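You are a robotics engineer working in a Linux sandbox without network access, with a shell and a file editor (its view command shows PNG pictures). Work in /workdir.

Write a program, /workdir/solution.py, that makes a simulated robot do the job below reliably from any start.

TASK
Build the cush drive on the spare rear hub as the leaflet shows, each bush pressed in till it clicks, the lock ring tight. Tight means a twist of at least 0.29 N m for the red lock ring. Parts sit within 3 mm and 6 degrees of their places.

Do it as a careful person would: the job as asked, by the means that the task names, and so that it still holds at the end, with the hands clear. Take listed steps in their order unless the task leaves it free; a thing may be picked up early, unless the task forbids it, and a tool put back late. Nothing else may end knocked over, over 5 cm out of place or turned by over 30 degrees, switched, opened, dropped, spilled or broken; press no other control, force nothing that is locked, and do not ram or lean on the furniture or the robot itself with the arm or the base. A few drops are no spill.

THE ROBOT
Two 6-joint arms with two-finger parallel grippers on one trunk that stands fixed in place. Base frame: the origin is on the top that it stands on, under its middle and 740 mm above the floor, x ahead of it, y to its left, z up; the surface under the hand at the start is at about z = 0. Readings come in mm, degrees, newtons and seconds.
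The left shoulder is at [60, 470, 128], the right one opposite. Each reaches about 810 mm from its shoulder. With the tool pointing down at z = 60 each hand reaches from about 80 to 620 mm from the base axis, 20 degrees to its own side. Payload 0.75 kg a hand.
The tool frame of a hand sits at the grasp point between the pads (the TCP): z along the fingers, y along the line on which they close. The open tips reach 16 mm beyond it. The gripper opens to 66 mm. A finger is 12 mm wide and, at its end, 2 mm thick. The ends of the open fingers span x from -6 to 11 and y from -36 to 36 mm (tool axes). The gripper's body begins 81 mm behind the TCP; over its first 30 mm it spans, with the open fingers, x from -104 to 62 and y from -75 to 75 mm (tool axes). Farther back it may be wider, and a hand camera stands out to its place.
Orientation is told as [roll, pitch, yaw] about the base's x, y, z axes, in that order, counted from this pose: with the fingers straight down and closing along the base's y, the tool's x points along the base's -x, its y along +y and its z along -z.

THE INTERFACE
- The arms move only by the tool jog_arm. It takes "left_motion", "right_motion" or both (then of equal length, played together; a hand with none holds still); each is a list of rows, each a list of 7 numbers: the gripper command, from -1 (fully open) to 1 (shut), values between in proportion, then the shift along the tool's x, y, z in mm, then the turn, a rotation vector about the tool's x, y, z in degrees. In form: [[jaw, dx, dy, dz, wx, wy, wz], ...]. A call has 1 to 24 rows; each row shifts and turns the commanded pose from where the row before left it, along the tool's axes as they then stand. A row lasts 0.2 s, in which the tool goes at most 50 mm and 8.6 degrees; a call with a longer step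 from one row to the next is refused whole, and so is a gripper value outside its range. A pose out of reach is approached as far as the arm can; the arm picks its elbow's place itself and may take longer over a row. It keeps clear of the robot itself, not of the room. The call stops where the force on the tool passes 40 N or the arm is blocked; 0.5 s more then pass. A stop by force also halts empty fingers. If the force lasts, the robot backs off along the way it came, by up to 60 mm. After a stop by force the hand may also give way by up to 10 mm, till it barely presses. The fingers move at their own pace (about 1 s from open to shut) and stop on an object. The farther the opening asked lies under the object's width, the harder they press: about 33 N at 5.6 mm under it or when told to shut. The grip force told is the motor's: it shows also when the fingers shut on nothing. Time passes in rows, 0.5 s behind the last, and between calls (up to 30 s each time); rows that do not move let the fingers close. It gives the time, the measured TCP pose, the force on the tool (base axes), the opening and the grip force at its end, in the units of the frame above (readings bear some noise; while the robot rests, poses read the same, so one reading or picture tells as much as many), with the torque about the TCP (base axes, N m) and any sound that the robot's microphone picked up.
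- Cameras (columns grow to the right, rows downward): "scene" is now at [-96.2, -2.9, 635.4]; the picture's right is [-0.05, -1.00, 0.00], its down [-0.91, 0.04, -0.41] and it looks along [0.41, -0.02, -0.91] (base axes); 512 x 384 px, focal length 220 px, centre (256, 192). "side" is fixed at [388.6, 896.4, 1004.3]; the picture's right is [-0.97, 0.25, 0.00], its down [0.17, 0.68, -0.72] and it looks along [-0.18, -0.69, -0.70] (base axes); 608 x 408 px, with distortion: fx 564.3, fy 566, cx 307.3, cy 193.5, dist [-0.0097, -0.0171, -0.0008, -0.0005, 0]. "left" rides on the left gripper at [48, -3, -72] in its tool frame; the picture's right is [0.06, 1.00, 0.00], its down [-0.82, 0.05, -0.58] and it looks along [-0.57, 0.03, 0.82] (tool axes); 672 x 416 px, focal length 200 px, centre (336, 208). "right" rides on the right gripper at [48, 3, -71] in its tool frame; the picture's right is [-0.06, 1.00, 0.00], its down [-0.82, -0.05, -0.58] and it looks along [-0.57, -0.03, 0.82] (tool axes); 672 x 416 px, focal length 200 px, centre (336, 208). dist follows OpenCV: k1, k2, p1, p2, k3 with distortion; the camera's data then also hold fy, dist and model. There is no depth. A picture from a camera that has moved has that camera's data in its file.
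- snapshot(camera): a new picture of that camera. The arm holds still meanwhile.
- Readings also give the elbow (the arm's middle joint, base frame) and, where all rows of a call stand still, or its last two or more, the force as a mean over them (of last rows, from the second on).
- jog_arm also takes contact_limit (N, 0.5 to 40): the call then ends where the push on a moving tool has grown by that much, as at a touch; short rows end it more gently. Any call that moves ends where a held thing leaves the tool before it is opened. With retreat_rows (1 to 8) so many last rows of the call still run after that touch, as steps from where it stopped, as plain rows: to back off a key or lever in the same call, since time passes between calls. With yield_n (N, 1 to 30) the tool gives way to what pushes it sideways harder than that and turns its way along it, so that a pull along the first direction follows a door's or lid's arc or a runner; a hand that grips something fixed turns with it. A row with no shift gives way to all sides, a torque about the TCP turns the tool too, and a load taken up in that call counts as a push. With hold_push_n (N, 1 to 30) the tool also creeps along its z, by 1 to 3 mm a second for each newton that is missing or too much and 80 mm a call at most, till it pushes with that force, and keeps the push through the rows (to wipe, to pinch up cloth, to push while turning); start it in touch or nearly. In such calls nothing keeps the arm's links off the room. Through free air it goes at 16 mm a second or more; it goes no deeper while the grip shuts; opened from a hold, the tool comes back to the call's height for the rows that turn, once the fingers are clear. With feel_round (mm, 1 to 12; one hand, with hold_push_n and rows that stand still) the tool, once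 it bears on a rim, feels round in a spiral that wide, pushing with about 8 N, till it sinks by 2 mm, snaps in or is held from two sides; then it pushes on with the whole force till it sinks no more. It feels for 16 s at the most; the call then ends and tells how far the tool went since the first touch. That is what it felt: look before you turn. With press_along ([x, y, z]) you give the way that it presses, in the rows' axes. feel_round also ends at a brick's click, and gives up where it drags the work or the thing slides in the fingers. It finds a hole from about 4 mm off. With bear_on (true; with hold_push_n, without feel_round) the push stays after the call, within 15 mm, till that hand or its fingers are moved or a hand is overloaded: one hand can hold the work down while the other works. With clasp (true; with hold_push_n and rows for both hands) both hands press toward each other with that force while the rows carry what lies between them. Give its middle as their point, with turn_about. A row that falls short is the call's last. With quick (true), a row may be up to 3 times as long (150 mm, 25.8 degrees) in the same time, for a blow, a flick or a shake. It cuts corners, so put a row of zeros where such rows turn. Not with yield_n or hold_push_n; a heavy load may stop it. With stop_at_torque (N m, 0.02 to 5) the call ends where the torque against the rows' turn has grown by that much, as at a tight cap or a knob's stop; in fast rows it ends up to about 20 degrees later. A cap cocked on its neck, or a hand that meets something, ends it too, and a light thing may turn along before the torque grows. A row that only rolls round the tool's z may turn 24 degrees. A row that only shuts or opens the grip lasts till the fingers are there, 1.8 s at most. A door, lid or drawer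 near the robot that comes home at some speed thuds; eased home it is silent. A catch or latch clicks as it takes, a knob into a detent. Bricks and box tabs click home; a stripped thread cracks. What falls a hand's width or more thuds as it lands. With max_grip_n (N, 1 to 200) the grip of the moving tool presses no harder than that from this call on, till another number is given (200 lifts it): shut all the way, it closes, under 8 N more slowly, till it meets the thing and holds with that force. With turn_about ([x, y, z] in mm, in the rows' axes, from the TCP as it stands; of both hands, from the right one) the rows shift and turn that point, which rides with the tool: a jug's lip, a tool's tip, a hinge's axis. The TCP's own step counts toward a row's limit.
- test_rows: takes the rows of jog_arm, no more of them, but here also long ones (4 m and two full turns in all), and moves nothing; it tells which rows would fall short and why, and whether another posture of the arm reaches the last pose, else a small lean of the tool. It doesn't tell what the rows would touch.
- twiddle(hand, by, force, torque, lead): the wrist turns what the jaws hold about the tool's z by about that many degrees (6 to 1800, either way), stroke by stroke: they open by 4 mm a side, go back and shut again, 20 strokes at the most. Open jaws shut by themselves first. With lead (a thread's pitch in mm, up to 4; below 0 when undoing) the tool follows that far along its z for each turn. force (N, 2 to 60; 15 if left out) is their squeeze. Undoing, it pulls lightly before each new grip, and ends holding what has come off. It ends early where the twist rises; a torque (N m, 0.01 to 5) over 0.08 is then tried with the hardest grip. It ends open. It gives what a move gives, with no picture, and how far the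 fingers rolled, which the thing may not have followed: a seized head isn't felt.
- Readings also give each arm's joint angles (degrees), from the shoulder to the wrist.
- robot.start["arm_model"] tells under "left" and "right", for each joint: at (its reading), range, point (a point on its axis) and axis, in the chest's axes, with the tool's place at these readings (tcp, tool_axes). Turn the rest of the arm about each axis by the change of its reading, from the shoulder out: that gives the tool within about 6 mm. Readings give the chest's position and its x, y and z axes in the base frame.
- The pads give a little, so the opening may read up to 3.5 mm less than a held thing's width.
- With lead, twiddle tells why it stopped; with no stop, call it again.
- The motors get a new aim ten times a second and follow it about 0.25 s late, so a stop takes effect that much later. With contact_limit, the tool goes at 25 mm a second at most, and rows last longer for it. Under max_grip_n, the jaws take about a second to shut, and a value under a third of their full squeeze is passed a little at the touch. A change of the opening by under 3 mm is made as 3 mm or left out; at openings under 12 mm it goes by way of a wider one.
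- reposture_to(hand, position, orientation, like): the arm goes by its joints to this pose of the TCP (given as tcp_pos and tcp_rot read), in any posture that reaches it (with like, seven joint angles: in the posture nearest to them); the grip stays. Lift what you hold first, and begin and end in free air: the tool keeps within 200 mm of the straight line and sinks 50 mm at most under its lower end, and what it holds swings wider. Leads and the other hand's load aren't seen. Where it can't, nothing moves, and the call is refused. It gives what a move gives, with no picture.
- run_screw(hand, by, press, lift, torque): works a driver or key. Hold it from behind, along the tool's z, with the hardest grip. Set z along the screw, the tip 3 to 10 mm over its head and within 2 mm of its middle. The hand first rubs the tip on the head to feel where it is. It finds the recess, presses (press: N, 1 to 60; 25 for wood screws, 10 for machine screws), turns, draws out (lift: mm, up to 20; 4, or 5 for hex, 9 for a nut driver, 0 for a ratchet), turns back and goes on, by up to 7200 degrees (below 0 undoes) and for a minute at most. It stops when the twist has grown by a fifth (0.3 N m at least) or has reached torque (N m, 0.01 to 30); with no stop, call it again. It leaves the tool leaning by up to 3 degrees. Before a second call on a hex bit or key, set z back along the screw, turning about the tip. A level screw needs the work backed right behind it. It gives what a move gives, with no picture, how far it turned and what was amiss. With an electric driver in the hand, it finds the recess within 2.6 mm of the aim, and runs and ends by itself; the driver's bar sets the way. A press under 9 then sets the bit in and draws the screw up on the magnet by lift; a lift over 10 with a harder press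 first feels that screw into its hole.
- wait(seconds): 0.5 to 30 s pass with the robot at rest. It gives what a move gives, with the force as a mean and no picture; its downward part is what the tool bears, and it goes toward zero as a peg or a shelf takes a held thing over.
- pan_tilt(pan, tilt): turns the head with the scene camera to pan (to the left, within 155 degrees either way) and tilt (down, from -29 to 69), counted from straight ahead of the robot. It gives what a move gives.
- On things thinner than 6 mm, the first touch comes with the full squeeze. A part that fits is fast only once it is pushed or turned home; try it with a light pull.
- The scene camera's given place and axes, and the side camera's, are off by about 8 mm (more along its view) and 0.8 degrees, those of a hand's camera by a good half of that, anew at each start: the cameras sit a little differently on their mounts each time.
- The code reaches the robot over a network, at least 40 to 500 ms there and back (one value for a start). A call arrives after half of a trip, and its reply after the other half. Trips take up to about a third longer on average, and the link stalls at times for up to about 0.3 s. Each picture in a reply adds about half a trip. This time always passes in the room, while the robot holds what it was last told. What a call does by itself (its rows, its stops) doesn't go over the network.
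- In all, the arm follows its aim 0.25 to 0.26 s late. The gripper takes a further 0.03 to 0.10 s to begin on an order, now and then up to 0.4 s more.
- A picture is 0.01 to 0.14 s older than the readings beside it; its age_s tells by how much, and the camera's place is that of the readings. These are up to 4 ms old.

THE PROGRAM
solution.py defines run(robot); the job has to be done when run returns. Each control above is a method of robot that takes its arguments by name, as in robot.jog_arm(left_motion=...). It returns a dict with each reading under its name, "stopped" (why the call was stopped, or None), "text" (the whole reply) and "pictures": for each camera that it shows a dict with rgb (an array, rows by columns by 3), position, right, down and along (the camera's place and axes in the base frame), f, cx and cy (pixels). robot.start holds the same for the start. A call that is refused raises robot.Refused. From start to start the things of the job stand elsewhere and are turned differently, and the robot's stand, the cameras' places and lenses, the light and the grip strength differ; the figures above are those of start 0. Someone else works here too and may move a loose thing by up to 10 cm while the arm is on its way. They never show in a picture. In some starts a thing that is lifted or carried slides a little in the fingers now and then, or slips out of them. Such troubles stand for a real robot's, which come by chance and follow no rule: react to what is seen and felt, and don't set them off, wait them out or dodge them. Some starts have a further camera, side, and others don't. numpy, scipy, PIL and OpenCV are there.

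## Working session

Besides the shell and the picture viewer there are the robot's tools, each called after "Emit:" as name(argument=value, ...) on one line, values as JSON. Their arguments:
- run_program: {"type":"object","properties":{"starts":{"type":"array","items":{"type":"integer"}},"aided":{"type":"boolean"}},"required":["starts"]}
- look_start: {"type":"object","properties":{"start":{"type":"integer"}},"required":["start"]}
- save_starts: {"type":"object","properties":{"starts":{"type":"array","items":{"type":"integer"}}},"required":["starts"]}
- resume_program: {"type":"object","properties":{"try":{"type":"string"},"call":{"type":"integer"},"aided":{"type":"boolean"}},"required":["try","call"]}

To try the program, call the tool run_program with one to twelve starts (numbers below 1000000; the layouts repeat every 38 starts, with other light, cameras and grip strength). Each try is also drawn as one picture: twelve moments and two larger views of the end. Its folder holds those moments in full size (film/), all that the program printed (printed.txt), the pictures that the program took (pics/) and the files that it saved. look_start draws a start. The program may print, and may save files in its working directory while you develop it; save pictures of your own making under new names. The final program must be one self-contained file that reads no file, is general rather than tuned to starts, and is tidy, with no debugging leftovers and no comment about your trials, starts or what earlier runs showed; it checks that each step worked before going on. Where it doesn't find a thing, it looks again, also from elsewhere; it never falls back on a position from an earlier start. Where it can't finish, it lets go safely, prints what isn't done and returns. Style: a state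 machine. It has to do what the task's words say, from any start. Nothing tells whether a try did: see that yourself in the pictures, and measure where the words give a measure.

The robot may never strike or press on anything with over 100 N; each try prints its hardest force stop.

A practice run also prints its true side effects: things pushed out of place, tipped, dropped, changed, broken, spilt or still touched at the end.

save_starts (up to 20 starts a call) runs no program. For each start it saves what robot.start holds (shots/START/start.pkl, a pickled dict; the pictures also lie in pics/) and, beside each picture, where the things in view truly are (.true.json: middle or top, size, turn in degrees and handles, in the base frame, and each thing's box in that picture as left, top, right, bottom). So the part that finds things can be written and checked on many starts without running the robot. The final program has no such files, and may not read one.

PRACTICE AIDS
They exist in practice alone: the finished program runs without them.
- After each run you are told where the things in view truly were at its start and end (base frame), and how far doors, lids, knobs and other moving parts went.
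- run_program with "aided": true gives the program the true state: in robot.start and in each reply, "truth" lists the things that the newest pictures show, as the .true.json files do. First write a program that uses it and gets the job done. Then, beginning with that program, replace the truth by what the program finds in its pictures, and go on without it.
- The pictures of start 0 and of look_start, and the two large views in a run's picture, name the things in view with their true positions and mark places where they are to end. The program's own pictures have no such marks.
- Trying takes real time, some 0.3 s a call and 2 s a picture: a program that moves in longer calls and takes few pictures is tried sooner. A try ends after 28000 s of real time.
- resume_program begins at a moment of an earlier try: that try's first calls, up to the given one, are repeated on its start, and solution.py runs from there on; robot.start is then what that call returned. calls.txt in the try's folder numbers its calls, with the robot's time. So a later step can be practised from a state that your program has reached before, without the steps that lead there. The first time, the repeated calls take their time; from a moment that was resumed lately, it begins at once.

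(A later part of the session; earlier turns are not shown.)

Emit:
run_program(starts=[0], aided=true)

```text
start 0: the program ran to its end; ended at 52 s after 53 calls; force stops 0; side effects: none; picture: runs/003_start0/film.png
truly, at the start (base frame, mm): blue inner spacer middle [140.0, 146.0, 6.0], turned -68.0 degrees; five-pin drive flange middle [24.0, 228.0, 24.0], turned 78.0 degrees; quick-change sprocket middle [283.0, -255.0, 23.0], turned -93.0 degrees; black axle collar middle [100.0, -159.0, 10.0], turned -33.0 degrees; orange cush bush middle [113.0, 81.0, 14.0], turned -37.0 degrees; orange cush bush middle [302.0, 179.0, 14.0], turned -173.0 degrees; orange cush bush middle [416.0, 35.0, 14.0], turned 44.0 degrees; orange cush bush middle [123.0, 9.0, 14.0], turned -33.0 degrees; orange cush bush middle [218.0, 229.0, 14.0], turned -53.0 degrees; red lock ring middle [402.0, -84.0, 7.0], turned 152.0 degrees; black sprocket rest middle [283.0, -255.0, 10.0], turned -103.0 degrees; cush drive leaflet middle [574.0, 62.0, 133.0], turned -91.0 degrees
truly, at the end (base frame, mm): blue inner spacer middle [140.0, 146.0, 6.0], turned -68.0 degrees; five-pin drive flange middle [24.0, 228.0, 24.0], turned 78.0 degrees; quick-change sprocket middle [283.0, -255.0, 23.0], turned -93.0 degrees; black axle collar middle [100.0, -159.0, 10.0], turned -33.0 degrees; orange cush bush middle [113.0, 81.0, 14.0], turned -37.0 degrees; orange cush bush middle [302.0, 179.0, 14.0], turned -173.0 degrees; orange cush bush middle [416.0, 35.0, 14.0], turned 44.0 degrees; orange cush bush middle [123.0, 9.0, 14.0], turned -33.0 degrees; orange cush bush middle [218.0, 229.0, 14.0], turned -53.0 degrees; red lock ring middle [402.0, -84.0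, 7.0], turned 152.0 degrees; black sprocket rest middle [283.0, -255.0, 10.0], turned -103.0 degrees; steel drip pan middle [472.0, 486.0, 10.0], turned -91.0 degrees; awning chain lube can middle [647.0, 484.0, 107.0], turned -91.0 degrees
, 3.2, -1.4] None t 7.8 []
left go [460. 200. 170.] err [  0.8 156.3 -11.8] [-0.3  1.6  0.1] F [8.1, -2.3, 0.6] None t 10.6 []
left go [460.  62. 170.] err [ -4.9 162.4  -1. ] [-0.7  0.4  0.1] F [-5.8, 3.8, -3.5] None t 12.4 []
left go [460. -75. 170.] err [ -3.7 163.1  -2.8] [-0.5  0.5 -0. ] F [-6.7, 8.6, -3.5] None t 14.2 []
left go [420. 200.  95.] err [ -3.3 155.4  -9.9] [-0.3  1.4 -0. ] F [6.9, -3.0, -0.6] None t 16.8 []
left go [420.  62.  95.] err [ -4.4 161.6  -0.2] [-0.7  0.3  0.2] F [-4.7, 5.1, -0.5] None t 18.5 []
left go [420. -75.  95.] err [ -4.5 162.8  -1.2] [-0.4  0.2  0. ] F [-5.0, 7.7, -1.3] None t 20.3 []
taken dict_keys(['stopped', 'text', 'taken', 'truth', 'pictures'])
left go [300. 100. 300.] err [ -1.1 158.5 -12. ] [ 0.6  0.9 -0.2] F [-0.1, -1.3, -4.5] None t 22.9 []
left go [280.   0. 200.] err [ -5.2 161.8   4.7] [-1.  -0.2 -0.2] F [0.5, -0.7, 4.0] None t 24.4 []
left go [300.   0. 160.] err [ -4.7 158.7   4.2] [-1.  -0.3 -0.2] F [0.8, -1.0, 3.6] None t 25.8 []
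left go [270.   0. 140.] err [ -2.2 159.5  -7.9] [ 0.6  0.8 -0.1] F [5.6, -6.7, 0.6] None t 27.0 []
left go [200. 200. 200.] err [ -0.9 158.1  -3.7] [-0.5 -0.2 -0.1] F [3.9, -4.1, 1.8] None t 29.2 []
left go [218. 229. 100.] err [ -2.2 158.1   1. ] [-1.  -0.8 -0.1] F [-0.5, -0.2, 3.5] None t 30.5 []
left go [218. 229.  60.] err [ -0.5 157.9   1.2] [-1.  -0.8 -0. ] F [0.3, 1.2, 3.6] None t 31.7 []
left go [140. 146.  60.] err [ -1.8 164.2  -3.1] [-0.4 -0.2  0.3] F [-1.9, 4.9, 0.5] None t 33.3 []
left go [100. 200. 110.] err [ 17.9 131.  -27.6] [-0.5 -0.3 -0. ] F [3.7, -5.8, 0.0] None t 34.7 []
left go [ 40. 228.  90.] err [ 77.7 103.3  -7.3] [-0.4 -0.3 -0.1] F [3.9, -4.1, -0.4] None t 35.9 []
left go [200. 300. 250.] err [ 75.6 105.5  -5.7] [-0.8 -0.2 -0.1] F [-5.0, -0.2, -4.8] None t 38.0 []
right go [ 283. -255.  150.] err [-0.4 -1.4  9.5] [ 1.2 -0.6  0.1] F [0.8, 0.2, 3.5] None t 39.9 []
right go [ 283. -255.   80.] err [ 1.1  2.5 10.7] [ 1.2 -0.6  0.1] F [0.8, 1.2, 4.0] None t 41.3 []
right go [402. -84. 120.] err [-3.  -3.9  4.1] [0.6 0.  0.2] F [-8.2, -9.5, -3.3] None t 43.5 []
right go [402. -84.  50.] err [ 1.7  1.6 10.4] [ 0.9 -0.3  0.1] F [2.4, 2.6, 2.9] None t 44.9 []
right go [ 380. -100.  200.] err [  2.3   1.  -17.8] [-1.2  1.5  0.1] F [0.6, -1.4, -4.7] None t 46.7 []
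right go [ 100. -159.  200.] err [ 2.4  3.1 -2.5] [-0.6 -0.3  0.1] F [1.6, 7.7, 3.5] None t 49.3 []
right go [ 100. -159.   60.] err [1.  1.7 7.8] [ 1.1 -0.6  0.2] F [0.6, 0.4, 4.6] None t 51.0 []
```

```bash
cd /workdir; ls runs/003_start0 runs/003_start0/pics | head -80; head -50 runs/003_start0/printed.txt; head -c 2500 runs/003_start0/calls.txt
```

```text
runs/003_start0:
calls.txt
film
film.png
pics
printed.txt
solution.py

runs/003_start0/pics:
000_left.json
000_left.png
000_right.json
000_right.png
000_scene.json
000_scene.png
000_side.json
000_side.png
003_left.json
003_left.png
006_left.json
006_left.png
008_left.json
008_left.png
010_left.json
010_left.png
013_left.json
013_left.png
015_left.json
015_left.png
017_left.json
017_left.png
020_left.json
020_left.png
022_left.json
022_left.png
026_left.json
026_left.png
028_left.json
028_left.png
030_left.json
030_left.png
034_left.json
034_left.png
036_left.json
036_left.png
038_left.json
038_left.png
040_left.json
040_left.png
043_left.json
043_left.png
046_right.json
046_right.png
049_right.json
049_right.png
051_right.json
051_right.png
053_right.json
053_right.png
056_right.json
056_right.png
058_right.json
058_right.png
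060_right.json
060_right.png
061_scene.json
061_scene.png
/workdir/runs/003_start0 ['.link', 'solution.py', 'printed.txt', 'pics'] True
['Refused', '__class__', '__copy__', '__deepcopy__', '__delattr__', '__dict__', '__dir__', '__doc__', '__eq__', '__firstlineno__', '__format__', '__ge__', '__getattr__', '__getattribute__', '__getstate__', '__gt__', '__hash__', '__init__', '__init_subclass__', '__le__', '__lt__', '__module__', '__ne__', '__new__', '__reduce__', '__reduce_ex__', '__repr__', '__setattr__', '__sizeof__', '__static_attributes__', '__str__', '__subclasshook__', '__weakref__', '_answer', '_n', 'start']
right go [ 300. -400.  320.] err [ 4.3  0.2 -3.7] [0.7 0.3 0.1] F [7.4, 1.2, 5.4] None t 2.5 []
clock: 2.5
left_tcp_pos: [256.6, 135.9, 299.4]
left_tcp_rot: [0.6, 0.3, 0.0]
left_ft_force: [-0.7, 1.1, -0.7]
left_torque: [0.03, -0.05, 0.0]
left_gripper_width: 66.1
left_gripper_force: 0.1
left_joint angles: [59.5, 8.2, 0.0, 65.8, 0.0, 106.7, 59.5]
left_elbow: [112.0, 382.0, 417.0]
right_tcp_pos: [304.3, -399.8, 316.3]
right_tcp_rot: [0.7, 0.3, 0.1]
right_ft_force: [7.4, 1.2, 5.4]
right_torque: [-0.01, -0.17, -0.03]
right_gripper_width: 66.1
right_gripper_force: 0.0
right_joint angles: [15.5, -17.5, 0.0, 91.3, 0.8, 106.4, 15.5]
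right_elbow: [28.1, -479.0, 432.2]
right joints allow a turn about the tool's z of: [160.0, -190.0]
chest position: [0.2, -0.1, 127.8]
chest axes: [[1.0, 0.0, 0.0], [0.0, 1.0, 0.0], [0.0, 0.0, 1.0]]
head pan, tilt: [-2.6, 65.9]
dict_keys(['stopped', 'text', 'clock', 'left_tcp_pos', 'left_tcp_rot', 'left_ft_force', 'left_torque', 'left_gripper_width', 'left_gripper_force', 'left_joint angles', 'left_elbow', 'right_tcp_pos', 'right_tcp_rot', 'right_ft_force', 'right_torque', 'right_gripper_width', 'right_gripper_force', 'right_joint angles', 'right_elbow', "right joints allow a turn about the tool's z of", 'chest position', 'chest axes', 'head pan, tilt', 'truth', 'pictures'])
left go [500. 200. 250.] err [-4.3  2.2  1.8] [-0.5  0.8  0.2] F [-7.3, 6.3, -4.3] None t 4.6 []
left go [500.  62. 250.] err [ 1.9 26.3  1. ] [-0.5  0.5  0.2] F [-5.0, 5.0, -1.7] None t 6.6 []
left go [500. -75. 250.] err [  0.7 161.3   2. ] [-0.5  0.3  0. ] F [-2.8, 3.2, -1.4] None t 7.8 []
left go [460. 200. 170.] err [  0.8 156.3 -11.8] [-0.3  1.6  0.1] F [8.1, -2.3, 0.6] None t 10.6 []
left go [460.  62. 170.] err [ -4.9 162.4  -1. ] [-0.7  0.4  0.1] F [-5.8, 3.8, -3.5] None t 12.4 []
left go [460. -75. 170.] err [ -3.7 163.1  -2.8] [-0.5  0.5 -0. ] F [-6.7, 8.6, -3.5] None t 14.2 []
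left go [420. 200.  95.] err [ -3.3 155.4  -9.9] [-0.3  1.4 -0. ] F [6.9, -3.0, -0.6] None t 16.8 []
left go [420.  62.  95.] err [ -4.4 161.6  -0.2] [-0.7  0.3  0.2] F [-4.7, 5.1, -0.5] None t 18.5 []
left go [420. -75.  95.] err [ -4.5 162.8  -1.2] [-0.4  0.2  0. ] F [-5.0, 7.7, -1.3] None t 20.3 []
taken dict_keys(['stopped', 'text', 'taken', 'truth', 'pictures'])
left go [300. 100. 300.] err [ -1.1 158.5 -12. ] [ 0.6  0.9 -0.2] F [-0.1, -1.3, -4.5] None t 22.9 []
left go [280.   0. 200.] err [ -5.2 161.8   4.7] [-1.  -0.2 -0.2] F [0.5, -0.7, 4.0] None t 24.4 []
left go [300.   0. 160.] err [ -4.7 158.7   4.2] [-1.  -0.3 -0.2] F [0.8, -1.0, 3.6] None t 25.8 []
left go [270.   0. 140.] err [ -2.2 159.5  -7.9] [ 0.6  0.8 -0.1] F [5.6, -6.7, 0.6] None t 27.0 []
left go [200. 200. 200.] err [ -0.9 158.1  -3.7] [-0.5 -0.2 -0.1] F [3.9, -4.1, 1.8] None t 29.2 []
left go [218. 229. 100.] err [ -2.2 158.1   1. ] [-1.  -0.8 -0.1] F [-0.5, -0.2, 3.5] None t 30.5 []
left go [218. 229.  60.] err [ -0.5 157.9   1.2] [-1.  -0.8 -0. ] F [0.3, 1.2, 3.6] None t 31.7 []
left go [140. 146.  60.] err [ -1.8 164.2  -3.1] [-0.4 -0.2  0.3] F [-1.9, 4.9, 0.5] None t 33.3 []
left go [100. 200. 110.] err [ 17.9 131.  -27.6] [-0.5 -0.3 -0. ] F [3.7, -5.8, 0.0] None t 34.7 []
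left go [ 40. 228.  90.] err [ 77.7 103.3  -7.3] [-0.4 -0.3 -0.1] F [3.9, -4.1, -0.4] None t 35.9 []
left go [200. 300. 250.] err [ 75.6 105.5  -5.7] [-0.8 -0.2 -0.1] F [-5.0, -0.2, -4.8] None t 38.0 []
right go [ 283. -255.  150.] err [-0.4 -1.4  9.5] [ 1.2 -0.6  0.1] F [0.8, 0.2, 3.5] None t 39.9 []
right go [ 283. -255.   80.] err [ 1.1  2.5 10.7] [ 1.2 -0.6  0.1] F [0.8, 1.2, 4.0] None t 41.3 []
right go [402. -84. 120.] err [-3.  -3.9  4.1] [0.6 0.  0.2] F [-8.2, -9.5, -3.3] None t 43.5 []
right go [402. -84.  50.] err [ 1.7  1.6 10.4] [ 0.9 -0.3  0.1] F [2.4, 2.6, 2.9] None t 44.9 []
1 2.5 s jog_arm
2 4.6 s jog_arm
3 4.8 s snapshot
4 6.6 s jog_arm
5 6.8 s snapshot
6 7.8 s jog_arm
7 8.0 s snapshot
8 10.6 s jog_arm
9 10.8 s snapshot
10 12.4 s jog_arm
11 12.6 s snapshot
12 14.2 s jog_arm
13 14.4 s snapshot
14 16.8 s jog_arm
15 16.9 s snapshot
16 18.5 s jog_arm
17 18.7 s snapshot
18 20.3 s jog_arm
19 20.5 s snapshot
20 22.9 s jog_arm
21 24.4 s jog_arm
22 24.6 s snapshot
23 25.8 s jog_arm
24 25.9 s snapshot
25 27.0 s jog_arm
26 27.2 s snapshot
27 29.2 s jog_arm
28 30.5 s jog_arm
29 30.7 s snapshot
30 31.7 s jog_arm
31 31.9 s snapshot
32 33.3 s jog_arm
33 33.5 s snapshot
34 34.7 s jog_arm
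35 34.9 s snapshot
36 35.9 s jog_arm
37 36.0 s snapshot
38 38.0 s jog_arm
39 39.9 s jog_arm
40 40.1 s snapshot
41 41.3 s jog_arm
42 41.5 s snapshot
43 43.5 s jog_arm
44 43.7 s snapshot
45 44.9 s jog_arm
46 45.1 s snapshot
47 46.7 s jog_arm
48 46.9 s snapshot
49 49.3 s jog_arm
50 49.5 s snapshot
51 51.0 s jog_arm
52 51.2 s snapshot
53 51.5 s snapshot
```

View /workdir/runs/003_start0/film.png

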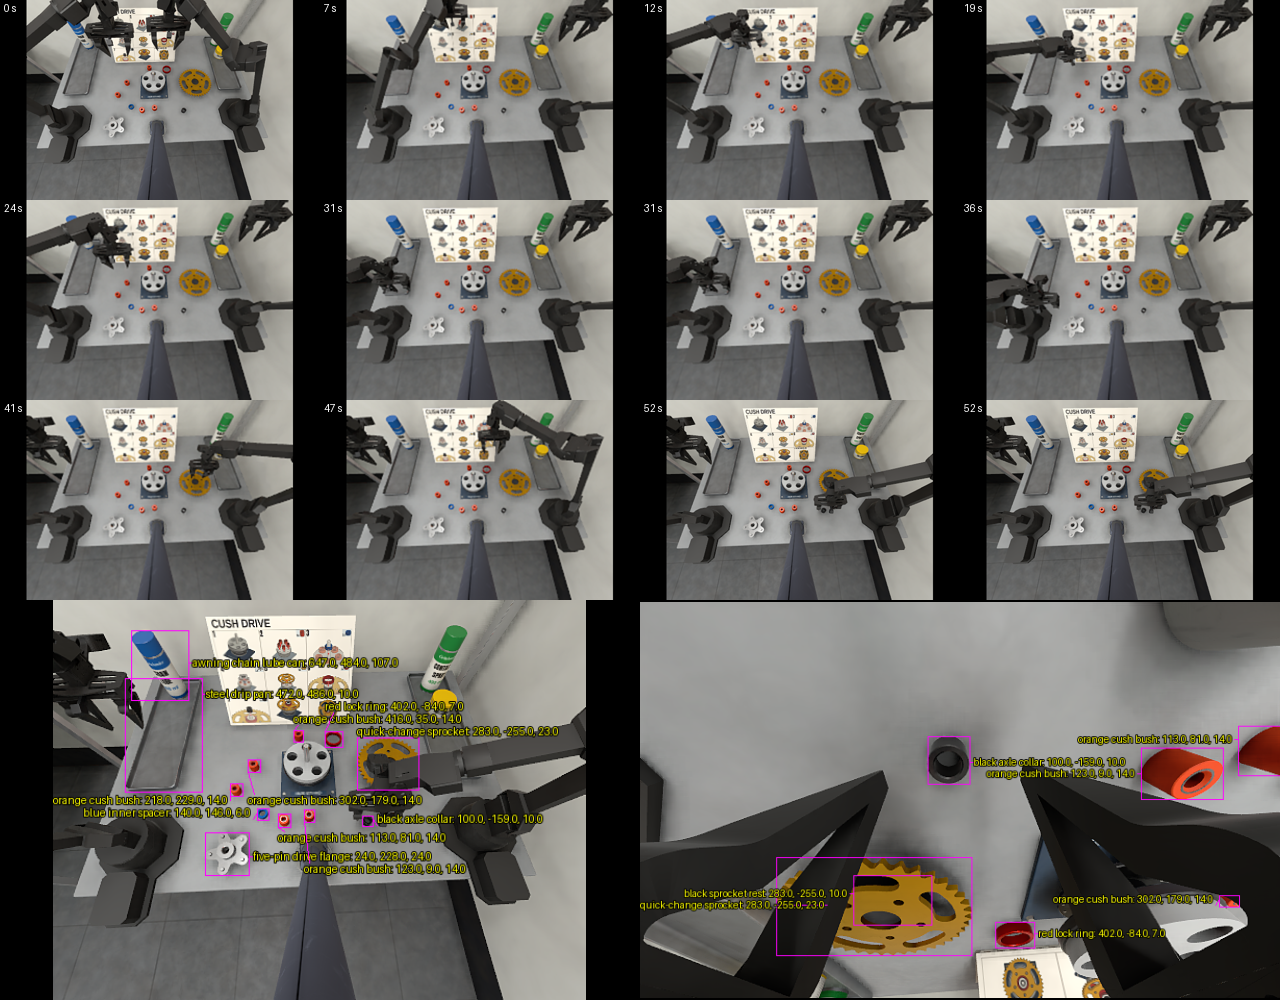

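```bash
cd /workdir; python3 - <<'E'
import cv2,numpy as np
ims=[cv2.rotate(cv2.imread(f'runs/003_start0/pics/{n}_left.png'),cv2.ROTATE_180) for n in ('006','008','013','015','020','022')]
M=np.vstack([np.hstack(ims[i:i+2]) for i in (0,2,4)])
cv2.imwrite('pics/m.png',M)
E
```

```text
(no output)
```

View /workdir/pics/m.png

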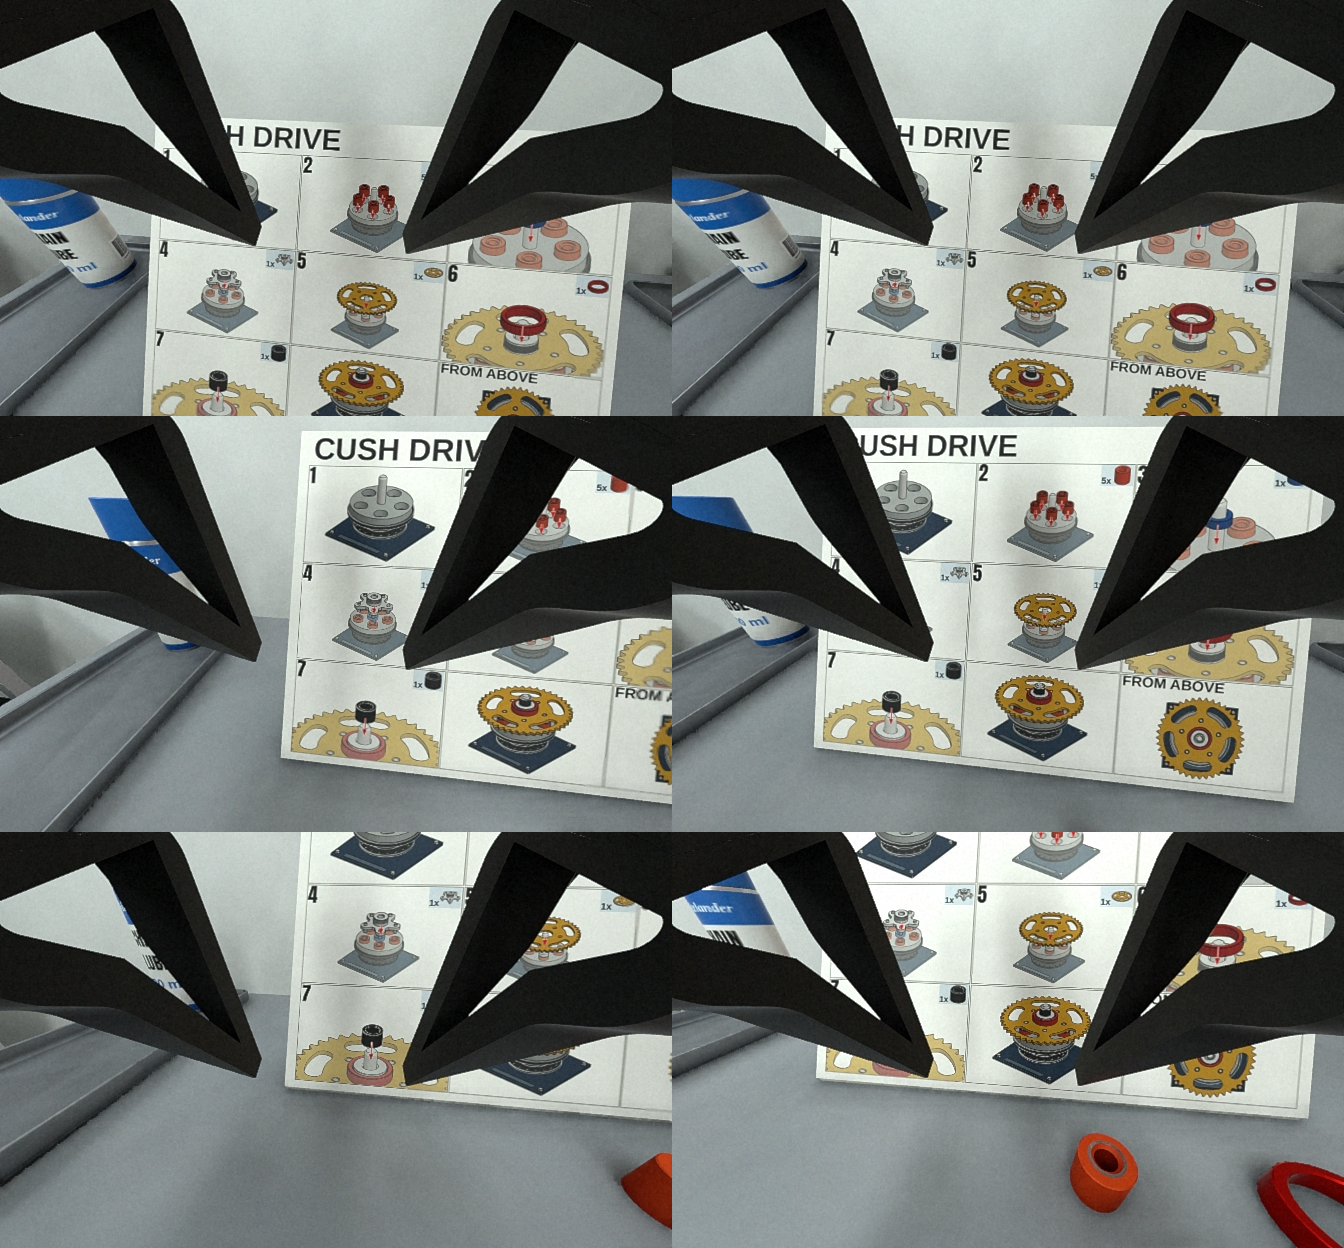

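```bash
cd /workdir; cat > rm.py <<'E'
import sys,cv2,numpy as np,glob
# rm.py run cols scale ids...   (hand pictures turned upright)
run=sys.argv[1];cols=int(sys.argv[2]);sc=float(sys.argv[3])
run=glob.glob(f'runs/{run}*')[0]
ims=[]
for n in sys.argv[4:]:
    f=sorted(glob.glob(f'{run}/pics/{n}*.png'))[0]
    i=cv2.imread(f)
    if 'left' in f or 'right' in f: i=cv2.rotate(i,cv2.ROTATE_180)
    i=cv2.resize(i,None,fx=sc,fy=sc,interpolation=cv2.INTER_CUBIC if sc>1 else cv2.INTER_AREA)
    cv2.putText(i,f.split('/')[-1],(3,14),cv2.FONT_HERSHEY_SIMPLEX,0.5,(0,255,255),1)
    ims.append(i)
h=max(i.shape[0] for i in ims);w=max(i.shape[1] for i in ims)
rows=(len(ims)+cols-1)//cols
M=np.zeros((rows*h,cols*w,3),np.uint8)
for k,i in enumerate(ims):
    r,c=divmod(k,cols);M[r*h:r*h+i.shape[0],c*w:c*w+i.shape[1]]=i
cv2.imwrite('pics/m.png',M)
E
python3 rm.py 003 2 1 026 030 049 051 056 060
```

```text
(no output)
```

View /workdir/pics/m.png

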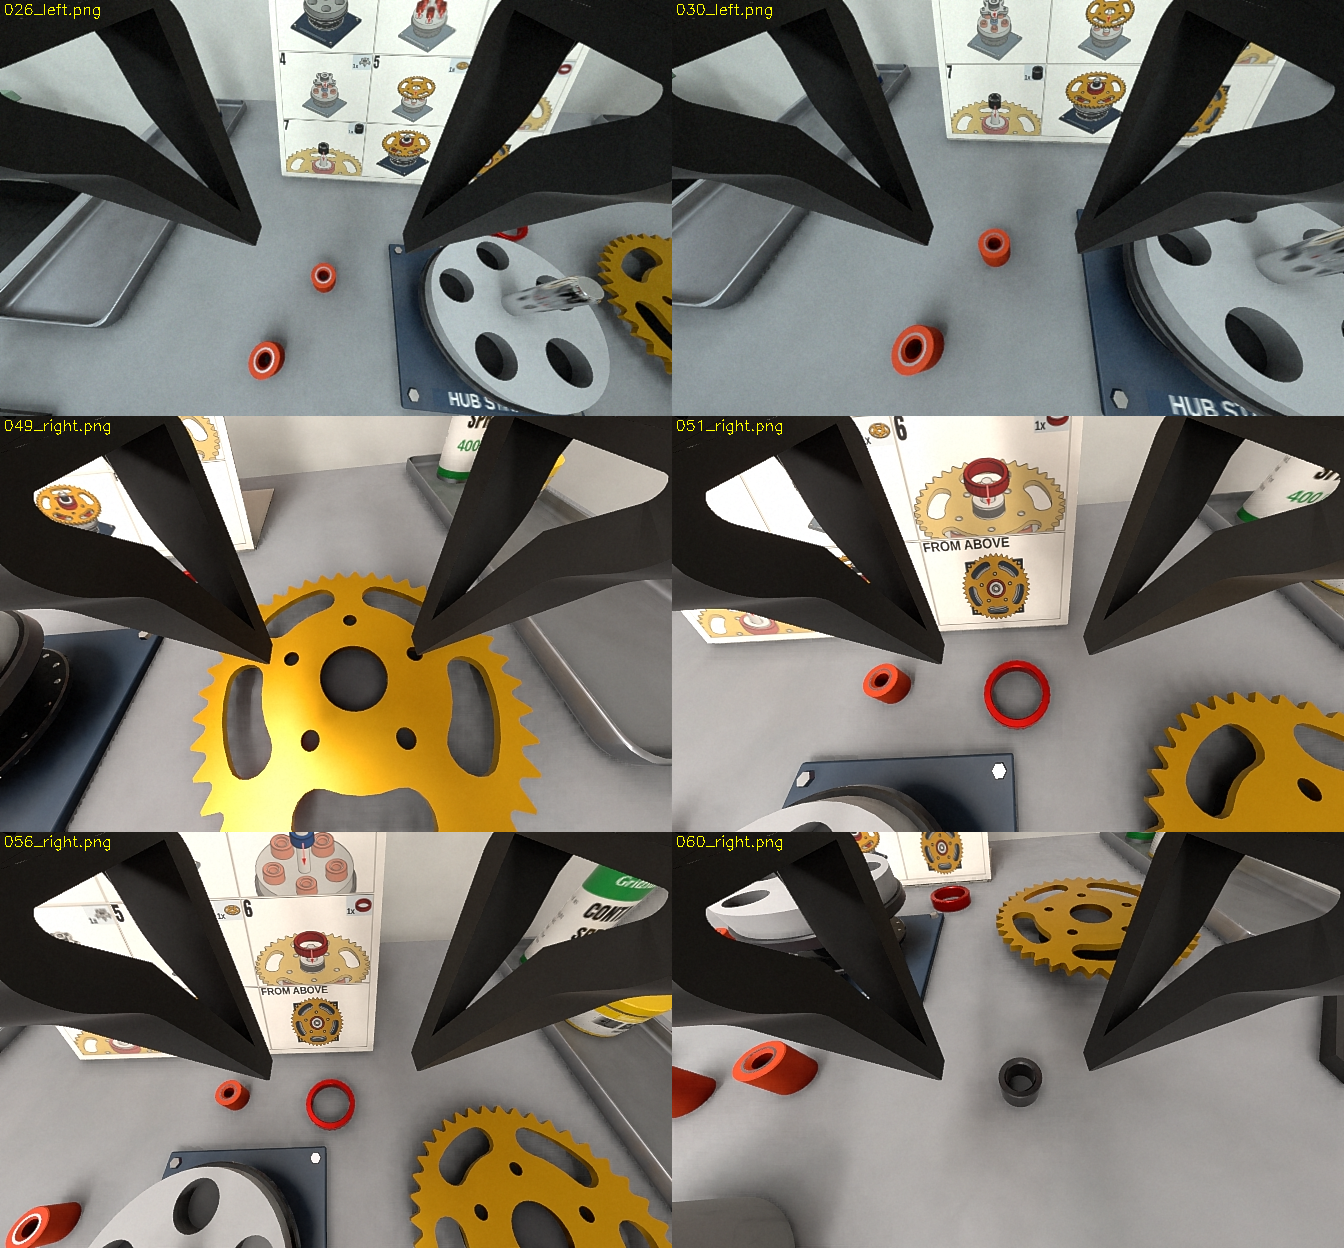

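```bash
cd /workdir; cat > dev/kin_t.py <<'E'
import numpy as np,pickle
from scipy.spatial.transform import Rotation as Rot
R0=np.diag([-1.,1.,-1.])
def rpy(r): return Rot.from_euler('xyz',r,degrees=True).as_matrix()@R0
def fk(m,q,chest):
    p=np.array(m['tcp'],float);R=np.array(m['tool_axes']).T
    for i in range(6,-1,-1):
        a=np.array(m['axis'][i]);
        if np.linalg.norm(a)<.5: continue
        Q=Rot.from_rotvec(a/np.linalg.norm(a)*np.radians(q[i]-m['at'][i])).as_matrix()
        c=np.array(m['point'][i]);p=c+Q@(p-c);R=Q@R
    return p+chest,R
d0=pickle.load(open('shots/0/start.pkl','rb'))
for side in ('left','right'):
    m=d0['arm_model'][side]
    # zero config
    pts=[np.array(x) for x in m['point']]
    print([np.linalg.norm(pts[i+1]-pts[i]).round(1) for i in range(6)],np.linalg.norm(pts[-1]-m['tcp']))
    print('zero',fk(m,np.zeros(7),np.array([0,0,128.])))
    for s in range(1,14):
        d=pickle.load(open(f'shots/{s}/start.pkl','rb'))
        p,R=fk(m,d[side+'_joint angles'],np.array([0,0,128.]))
        print(s,d[side+'_joint angles'],(p-d[side+'_tcp_pos']).round(1),Rot.from_matrix(R@rpy(d[side+'_tcp_rot']).T).as_rotvec(degrees=True).round(2))
    # zero-config joint points
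    q=np.zeros(7)
    for j in range(7):
        p=np.array(m['point'][j]);ax=np.array(m['axis'][j])
        for i in range(j-1,-1,-1):
            a=np.array(m['axis'][i])
            if np.linalg.norm(a)<.5: continue
            Q=Rot.from_rotvec(a/np.linalg.norm(a)*np.radians(q[i]-m['at'][i])).as_matrix()
            c=np.array(m['point'][i]);p=c+Q@(p-c);ax=Q@ax
        print(j,p.round(1),ax.round(3))
E
python3 dev/kin_t.py
```

```text
[np.float64(48.0), np.float64(0.0), np.float64(305.9), np.float64(200.0), np.float64(100.0), np.float64(104.8)] 95.00557878356408
zero (array([119.44218404, 470.04660224, 927.85584272]), array([[ 1.00001192e+00,  5.62391675e-04, -9.33000554e-04],
       [-6.12294001e-04,  1.00004992e+00,  7.83271859e-05],
       [ 9.36595162e-04, -7.88093736e-05,  9.99962066e-01]]))
1 [49.0, -0.9, 0.0, 77.2, 0.0, 104.3, 48.9] [0.  0.2 0.2] [-0.05 -0.06 -0.05]
2 [49.4, 3.6, 0.0, 71.6, 0.0, 105.2, 49.4] [0.3 0.1 0.3] [-0.1  -0.09 -0.05]
3 [37.7, -3.7, 0.0, 80.4, 0.0, 103.8, 37.6] [-0.3 -0.3  0.1] [ 0.    0.04 -0.05]
4 [60.0, 16.9, 0.0, 53.4, 0.0, 110.4, 60.0] [ 0.3  0.2 -0.1] [ 0.   -0.    0.05]
5 [49.5, 4.0, 0.0, 71.2, -0.1, 105.2, 49.6] [ 0.4  0.3 -0.1] [ 0.06 -0.07  0.08]
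6 [59.8, 13.6, 0.0, 58.3, 0.1, 108.7, 59.7] [-0.2  0.1 -0.2] [-0.03 -0.07  0.02]
7 [48.8, -4.5, 0.0, 81.4, 0.1, 103.6, 48.9] [-0.4 -0.1  0. ] [0.01 0.05 0.03]
8 [29.2, -4.1, 0.0, 81.2, 0.1, 103.7, 29.1] [ 0.1 -0.2 -0.4] [0.   0.09 0.03]
9 [49.9, 8.1, 0.0, 66.0, 0.0, 106.7, 49.8] [-0.   0.1  0.3] [ 0.01 -0.04 -0.05]
10 [59.6, 10.1, 0.0, 63.2, 0.1, 107.4, 59.5] [-0.3  0.3  0.3] [-0.05 -0.02 -0.08]
11 [59.7, 10.4, 0.0, 62.8, 0.1, 107.3, 59.6] [-0.3  0.2  0.2] [-0.02 -0.02 -0.08]
12 [49.4, 4.0, 0.0, 71.2, -0.1, 105.4, 49.4] [0.  0.4 0.3] [ 0.02 -0.04  0.08]
13 [22.8, -12.7, 0.0, 90.1, -0.1, 103.3, 22.7] [ 0.1  0.  -0.4] [ 0.06  0.05 -0.03]
0 [ 60. 470. -48.] [ 0.  0. -1.]
1 [ 60. 470.   0.] [-0.  1.  0.]
2 [ 60. 470.   0.] [0. 0. 0.]
3 [119.5 470.  300. ] [-0.  1.  0.]
4 [119.5 470.  500. ] [-0. -0. -1.]
5 [119.5 470.  600. ] [-0.  1. -0.]
6 [119.5 470.1 704.9] [ 0. -0. -1.]
[np.float64(48.0), np.float64(0.0), np.float64(305.9), np.float64(200.0), np.float64(100.0), np.float64(104.7)] 95.00421043301186
zero (array([ 119.47742972, -469.97706277,  927.74695401]), array([[ 1.00000960e+00, -8.12590599e-04, -8.37979962e-04],
       [ 7.74731824e-04,  1.00003507e+00, -4.52138449e-05],
       [ 8.42185089e-04,  4.67823885e-05,  1.00004505e+00]]))
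1 [61.0, 28.2, 0.0, 35.3, 0.0, 117.3, 60.8] [ 0.1 -0.2 -0.1] [ 0.    0.04 -0.05]
2 [0.0, -19.3, 0.0, 91.0, -0.1, 108.8, 0.1] [ 0.3 -0.2 -0.3] [-0.    0.05 -0.08]
3 [60.7, 23.8, 0.0, 42.7, 0.0, 114.2, 60.6] [0.1 0.2 0.4] [ 0.09 -0.11  0.05]
4 [59.6, 9.8, 0.0, 63.6, 0.1, 107.2, 59.5] [-0.5 -0.   0.4] [ 0.03  0.04 -0.02]
5 [61.1, 29.3, 0.0, 33.6, 0.1, 118.1, 61.1] [-0.1 -0.3 -0.2] [-0.03  0.11 -0.01]
6 [59.6, 9.4, 0.0, 64.1, 0.0, 107.1, 59.6] [-0.1 -0.2  0.4] [-0.02 -0.05  0.05]
7 [0.0, -19.3, 0.0, 90.9, 0.0, 108.8, -0.3] [-0.  -0.2 -0.2] [-0.   -0.05  0.05]
8 [0.0, -19.3, 0.0, 91.0, 0.0, 108.8, 0.0] [ 0.1 -0.1 -0.1] [-0.01  0.05 -0.05]
9 [61.5, 34.0, 0.0, 25.0, 0.0, 121.9, 61.4] [-0.3  0.1  0.3] [ 0.01 -0.02  0.05]
10 [60.6, 23.0, 0.0, 43.9, 0.1, 113.8, 60.6] [ 0.1 -0.4  0.6] [ 0.03 -0.03 -0.01]
11 [60.1, 19.1, 0.0, 50.0, 0.1, 111.4, 60.1] [ 0.2 -0.2  0.5] [ 0.01 -0.02 -0.01]
12 [61.0, 27.9, 0.0, 36.1, 0.1, 117.0, 61.0] [ 0.1  0.  -0.1] [-0.03  0.01 -0.01]
13 [0.1, -19.3, 0.0, 90.9, -0.1, 108.9, -0.2] [-0.2 -0.2  0.3] [ 0.   -0.05 -0.08]
0 [  60. -470.  -48.] [0. 0. 1.]
1 [  60. -470.    0.] [-0.  1.  0.]
2 [  60. -470.    0.] [0. 0. 0.]
3 [ 119.5 -470.   300. ] [-0.  1. -0.]
4 [ 119.5 -470.   500. ] [-0.  0.  1.]
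5 [ 119.5 -470.   600. ] [ 0.  1. -0.]
6 [ 119.6 -470.   704.7] [-0. -0.  1.]
```

```bash
cd /workdir; cat > dev/lib.py <<'E'
import numpy as np, os, pickle
from scipy.spatial.transform import Rotation as Rot
np.set_printoptions(suppress=True,precision=2,linewidth=200)
R0=np.diag([-1.,1.,-1.])
def rpy(r): return Rot.from_euler('xyz',r,degrees=True).as_matrix()@R0
def rz(a): return Rot.from_euler('z',a,degrees=True).as_matrix()
def ry(a): return Rot.from_euler('y',a,degrees=True).as_matrix()
def rv(R): return Rot.from_matrix(R).as_rotvec(degrees=True)
SG={'left':-1,'right':1}
def fk(side,q):
    sg=SG[side];p=np.array([60,-470.*sg,128])
    R=rz(sg*q[0])@ry(q[1]);p=p+R@[59.55,0,300]
    R=R@ry(q[2]);p=p+R@[0,0,300]
    R=R@rz(sg*q[3])@ry(q[4])@rz(sg*q[5])
    return p+R@[0,0,199.8],R
def ik(side,p,R):
    sg=SG[side];w=np.array(p)-R@[0,0,199.8]-[60,-470.*sg,128]
    a=np.degrees(np.arctan2(w[1],w[0]));r=np.hypot(w[0],w[1]);d=np.hypot(r,w[2])
    l1=np.hypot(59.55,300);b=np.degrees(np.arctan2(59.55,300))
    c=(d*d-l1*l1-9e4)/(600*l1)
    if abs(c)>1: return None
    e=np.arccos(c)
    q2=np.degrees(np.arctan2(r,w[2])-np.arctan2(300*np.sin(e),l1+300*np.cos(e)))-b
    q3=np.degrees(e)+b
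    M=(rz(a)@ry(q2+q3)).T@R
    q4,q5,q6=Rot.from_matrix(M).as_euler('ZYZ',degrees=True)
    return np.array([sg*a,q2,q3,sg*q4,q5,sg*q6])
def jq(r,side): return np.array(r[side+'_joint angles'])[[0,1,3,4,5,6]]
LOG=[]
class Arm:
    def __init__(s,robot,side):
        s.r=robot;s.side=side;s.last=robot.start;s.jaw=-1
        s.cp,s.cR=s.pose()
    def pose(s):
        return np.array(s.last[s.side+'_tcp_pos'],float),rpy(s.last[s.side+'_tcp_rot'])
    def rows(s,p,R,step=40,rstep=8,n=None):
        p0=s.cp;Ra=s.cR
        v=rv(Ra.T@R)
        n=n or int(max(1,np.ceil(np.linalg.norm(p-p0)/step),np.ceil(np.linalg.norm(v)/rstep)))
        out=[];Rc=Ra
        for i in range(n):
            d=Rc.T@(p-p0)/n
            out.append([s.jaw,*map(float,d),*map(float,v/n)])
            Rc=Rc@Rot.from_rotvec(v/n,degrees=True).as_matrix()
        return out
    def go(s,p,R,step=40,still=0,quiet=False,**kw):
        p=np.array(p,float)
        qc=ik(s.side,p,R)
        if qc is None or qc[2]<20 or qc[4]>125: print('UNREACH',p,qc);return None
        rows=s.rows(p,R,step)+[[s.jaw,0,0,0,0,0,0]]*still
        for i in range(0,len(rows),24):
            s.last=s.r.jog_arm(**{s.side+'_motion':rows[i:i+24]},**kw)
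        s.cp,s.cR=p,R
        q,Q=s.pose()
        if not quiet: print(s.side[0],p.round(1),'err',(q-p).round(1),'dq',(ik(s.side,q,Q)-qc).round(2),'F',s.last[s.side+'_ft_force'],s.last['stopped'],s.last['clock'])
        LOG.append(('go',s.side,p,R,{k:v for k,v in s.last.items() if k!='pictures'}))
        return s.last
    def snap(s,cam=None):
        r=s.r.snapshot(camera=cam or s.side)
        LOG.append(('snap',s.side,s.cp,s.cR,{k:v for k,v in s.last.items() if k!='pictures'},r['pictures'],r.get('truth'),r.get('taken')))
        return r
def save(): pickle.dump(LOG,open('log.pkl','wb'))
E
cat > solution.py <<'E'
import sys; sys.path.insert(0,'/workdir/dev')
from lib import *
def run(robot):
    L=Arm(robot,'left');Rr=Arm(robot,'right')
    # flange
    for p,r in (([399,189,150],[0,0,0]),([420,189,90],[0,0,0]),([380,189,80],[0,-20,0]),([350,189,70],[0,-40,0]),([345,189,45],[0,-60,0]),([330,189,60],[0,-60,0]),([399,230,70],[0,-30,-60])):
        L.go(p,rpy(r));L.snap()
    L.go([350,200,200],rpy([0,0,0]))
    # leaflet
    for p,r in (([540,150,150],[0,-30,0]),([570,150,200],[0,-30,0]),([560,60,200],[0,-40,0]),([530,40,130],[0,-40,0])):
        if L.go(p,rpy(r)): L.snap()
    L.go([350,150,220],rpy([0,0,0]))
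    # hub
    for yaw in (0,-45,-90,-135,45):
      for z in (200,160):
        if L.go([300,20,z],rpy([0,0,yaw])): L.snap()
    L.go([300,100,200],rpy([0,0,0]))
    L.go([254,302,150],rpy([0,0,0]));L.snap()
    L.go([254,302,60],rpy([0,0,0]));L.snap()
    L.go([254,302,150],rpy([0,0,0]))
    L.go([80,73,150],rpy([0,0,0]));L.snap()
    L.go([80,73,50],rpy([0,0,0]));L.snap()
    L.go([80,73,200],rpy([0,0,0]))
    L.go([250,300,250],rpy([0,0,0]))
    for p,r in (([540,-120,150],[0,-30,0]),([570,-120,200],[0,-30,0]),([560,-30,200],[0,-40,0]),([530,-30,130],[0,-40,0])):
        if Rr.go(p,rpy(r)): Rr.snap()
    Rr.go([350,-100,220],rpy([0,0,0]))
    for yaw in (0,45,90,135,-45):
      for z in (200,160):
        if Rr.go([300,-20,z],rpy([0,0,yaw])): Rr.snap()
    Rr.go([300,-150,200],rpy([0,0,0]))
    for p,r in (([300,-160,110],[0,-50,90]),([300,-130,120],[0,-50,90])):
        if Rr.go(p,rpy(r)): Rr.snap()
    Rr.go([340,-277,200],rpy([0,0,0]));Rr.snap()
    Rr.go([340,-277,120],rpy([0,0,0]));Rr.snap()
    Rr.go([300,-400,250],rpy([0,0,0]));Rr.snap('scene')
    save()
E
```

```text
(no output)
```

Emit:
run_program(starts=[2], aided=true)

```text
start 2: the program ran to its end; ended at 95 s after 94 calls; force stops 0; side effects: none; picture: runs/004_start2/film.png
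truly, at the start (base frame, mm): blue inner spacer middle [80.0, 73.0, 6.0], turned 12.0 degrees; five-pin drive flange middle [399.0, 189.0, 24.0], turned 153.0 degrees; quick-change sprocket middle [340.0, -277.0, 23.0], turned -90.0 degrees; black axle collar middle [185.0, -137.0, 10.0], turned 124.0 degrees; orange cush bush middle [254.0, 302.0, 14.0], turned 14.0 degrees; orange cush bush middle [205.0, 205.0, 14.0], turned 179.0 degrees; orange cush bush middle [366.0, 324.0, 14.0], turned 58.0 degrees; orange cush bush middle [114.0, 8.0, 14.0], turned 60.0 degrees; orange cush bush middle [488.0, 50.0, 14.0], turned 106.0 degrees; red lock ring middle [474.0, -58.0, 7.0], turned 145.0 degrees; steel drip pan middle [473.0, -494.0, 10.0], turned -91.0 degrees; awning hub grease tin middle [528.0, -501.0, 34.0], turned -91.0 degrees; black sprocket rest middle [340.0, -277.0, 10.0], turned -100.0 degrees; awning contact spray can middle [648.0, -498.0, 107.0], turned -91.0 degrees; cush drive leaflet middle [643.0, 19.0, 133.0], turned -89.0 degrees; steel drip pan middle [494.0, 465.0, 10.0], turned -91.0 degrees
truly, at the end (base frame, mm): blue inner spacer middle [80.0, 73.0, 6.0], turned 12.0 degrees; five-pin drive flange middle [399.0, 189.0, 24.0], turned 153.0 degrees; quick-change sprocket middle [340.0, -277.0, 23.0], turned -90.0 degrees; black axle collar middle [185.0, -137.0, 10.0], turned 124.0 degrees; orange cush bush middle [254.0, 302.0, 14.0], turned 14.0 degrees; orange cush bush middle [205.0, 205.0, 14.0], turned 179.0 degrees; orange cush bush middle [366.0, 324.0, 14.0], turned 58.0 degrees; orange cush bush middle [114.0, 11.0, 14.0], turned 61.0 degrees; orange cush bush middle [488.0, 50.0, 14.0], turned 106.0 degrees; red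 lock ring middle [474.0, -58.0, 7.0], turned 145.0 degrees; black sprocket rest middle [340.0, -277.0, 10.0], turned -100.0 degrees; steel drip pan middle [473.0, -494.0, 10.0], turned -91.0 degrees; awning hub grease tin middle [528.0, -501.0, 34.0], turned -91.0 degrees; awning contact spray can middle [648.0, -498.0, 107.0], turned -91.0 degrees; steel drip pan middle [494.0, 465.0, 10.0], turned -91.0 degrees
32.7 -108.3  -52.4] dq [  1.14  22.33 -22.9  -10.79  -1.18  22.21] F [0.1, -1.0, -4.4] None 52.9
l [250. 300. 250.] err [-70.2 -61.1 -36.3] dq [ 27.4   -4.04  10.96  -8.78 -13.98  48.7 ] F [2.0, -6.9, 2.7] None 55.2
r [ 540. -120.  150.] err [-1.  -3.7 -2.1] dq [-0.19  0.01  0.16  0.1   0.76 -0.32] F [-9.3, -8.5, -1.9] None 58.2
r [ 570. -120.  200.] err [ 1.   1.8 -1.7] dq [ 0.19  1.55 -2.6  -0.31  1.56 -0.39] F [-13.0, -11.2, -5.5] None 59.5
UNREACH [560. -30. 200.] None
r [530. -30. 130.] err [ 1.1 -2.9 -4.7] dq [-0.29  0.74 -0.85  0.53  1.09 -0.97] F [-5.8, -8.3, -1.3] None 61.1
r [ 350. -100.  220.] err [  4.4   4.9 -16.5] dq [ 0.37  2.59 -0.94 -1.02 -0.02  0.15] F [7.3, 11.0, 2.8] None 63.2
r [300. -20. 200.] err [ 0.6 -3.1 -3.7] dq [ 0.06 -0.41  1.43 -0.74 -0.5  -0.16] F [-6.6, -13.0, -5.8] None 64.5
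r [300. -20. 160.] err [ 1.  -2.2 -7.1] dq [ 0.04  0.71  0.16 -0.66  0.36 -0.07] F [3.5, 6.9, 2.7] None 65.6
r [300. -20. 200.] err [ 0.4 -0.1 -2.8] dq [ 0.16  0.64 -0.56 -0.53  0.6   0.26] F [-0.1, -0.9, 1.0] None 67.9
r [300. -20. 160.] err [ 2.   1.8 -5.6] dq [ 0.08  1.76 -1.93 -0.47  1.36  0.15] F [4.4, 7.3, 2.5] None 69.0
r [300. -20. 200.] err [ 0.6 -0.1 -3.6] dq [ 0.13  0.7  -0.5  -0.51  0.56  0.44] F [-7.2, -12.2, -6.2] None 71.1
r [300. -20. 160.] err [ 2.9  3.4 -2.3] dq [ 0.07  1.79 -2.62 -0.47  1.49 -0.05] F [2.3, 5.0, 4.0] None 72.1
r [300. -20. 200.] err [ 0.5 -0.4 -7.6] dq [ 0.13  0.66  0.34 -0.53  0.    0.55] F [-6.5, -11.3, -5.9] None 74.2
r [300. -20. 160.] err [  1.6   0.7 -10.2] dq [ 0.06  1.71 -0.96 -0.47  0.76  0.36] F [5.2, 7.4, 3.5] None 75.3
r [300. -20. 200.] err [ 0.4  0.3 -5.5] dq [ 0.17  0.7  -0.14 -0.51  0.21 -0.41] F [-6.1, -10.7, -5.8] None 80.7
r [300. -20. 160.] err [  1.5   1.6 -10.6] dq [ 0.15  1.72 -0.91 -0.54  0.5  -0.06] F [4.5, 7.6, 2.6] None 81.8
r [ 300. -150.  200.] err [  0.7   3.6 -12.8] dq [ 0.43  2.13 -0.41 -0.42  0.2   0.75] F [5.5, 8.8, 2.1] None 84.1
r [ 300. -160.  110.] err [0.8 0.3 3.3] dq [ 0.37 -0.73 -0.1  -0.77 -0.82  0.55] F [0.1, 1.1, 3.2] None 87.4
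r [ 300. -130.  120.] err [-2.7 -6.2 -1.8] dq [-0.46 -0.86  1.32 -0.02 -0.04 -0.43] F [-5.2, -5.1, -0.1] None 88.5
r [ 340. -277.  200.] err [-3.7  1.6 -0.4] dq [ 0.66 -0.4   0.54 -0.14 -0.16  0.38] F [-6.1, -4.3, -3.4] None 92.0
r [ 340. -277.  120.] err [-1.  -1.   4.1] dq [ 0.06 -0.68 -0.02 -0.18  0.45  0.32] F [-0.6, 0.3, 3.1] None 93.2
r [ 300. -400.  250.] err [-0.5  4.  -8.5] dq [ 0.96  1.02  0.78 -0.06 -0.31  1.05] F [0.1, 0.5, -4.7] None 95.1
```

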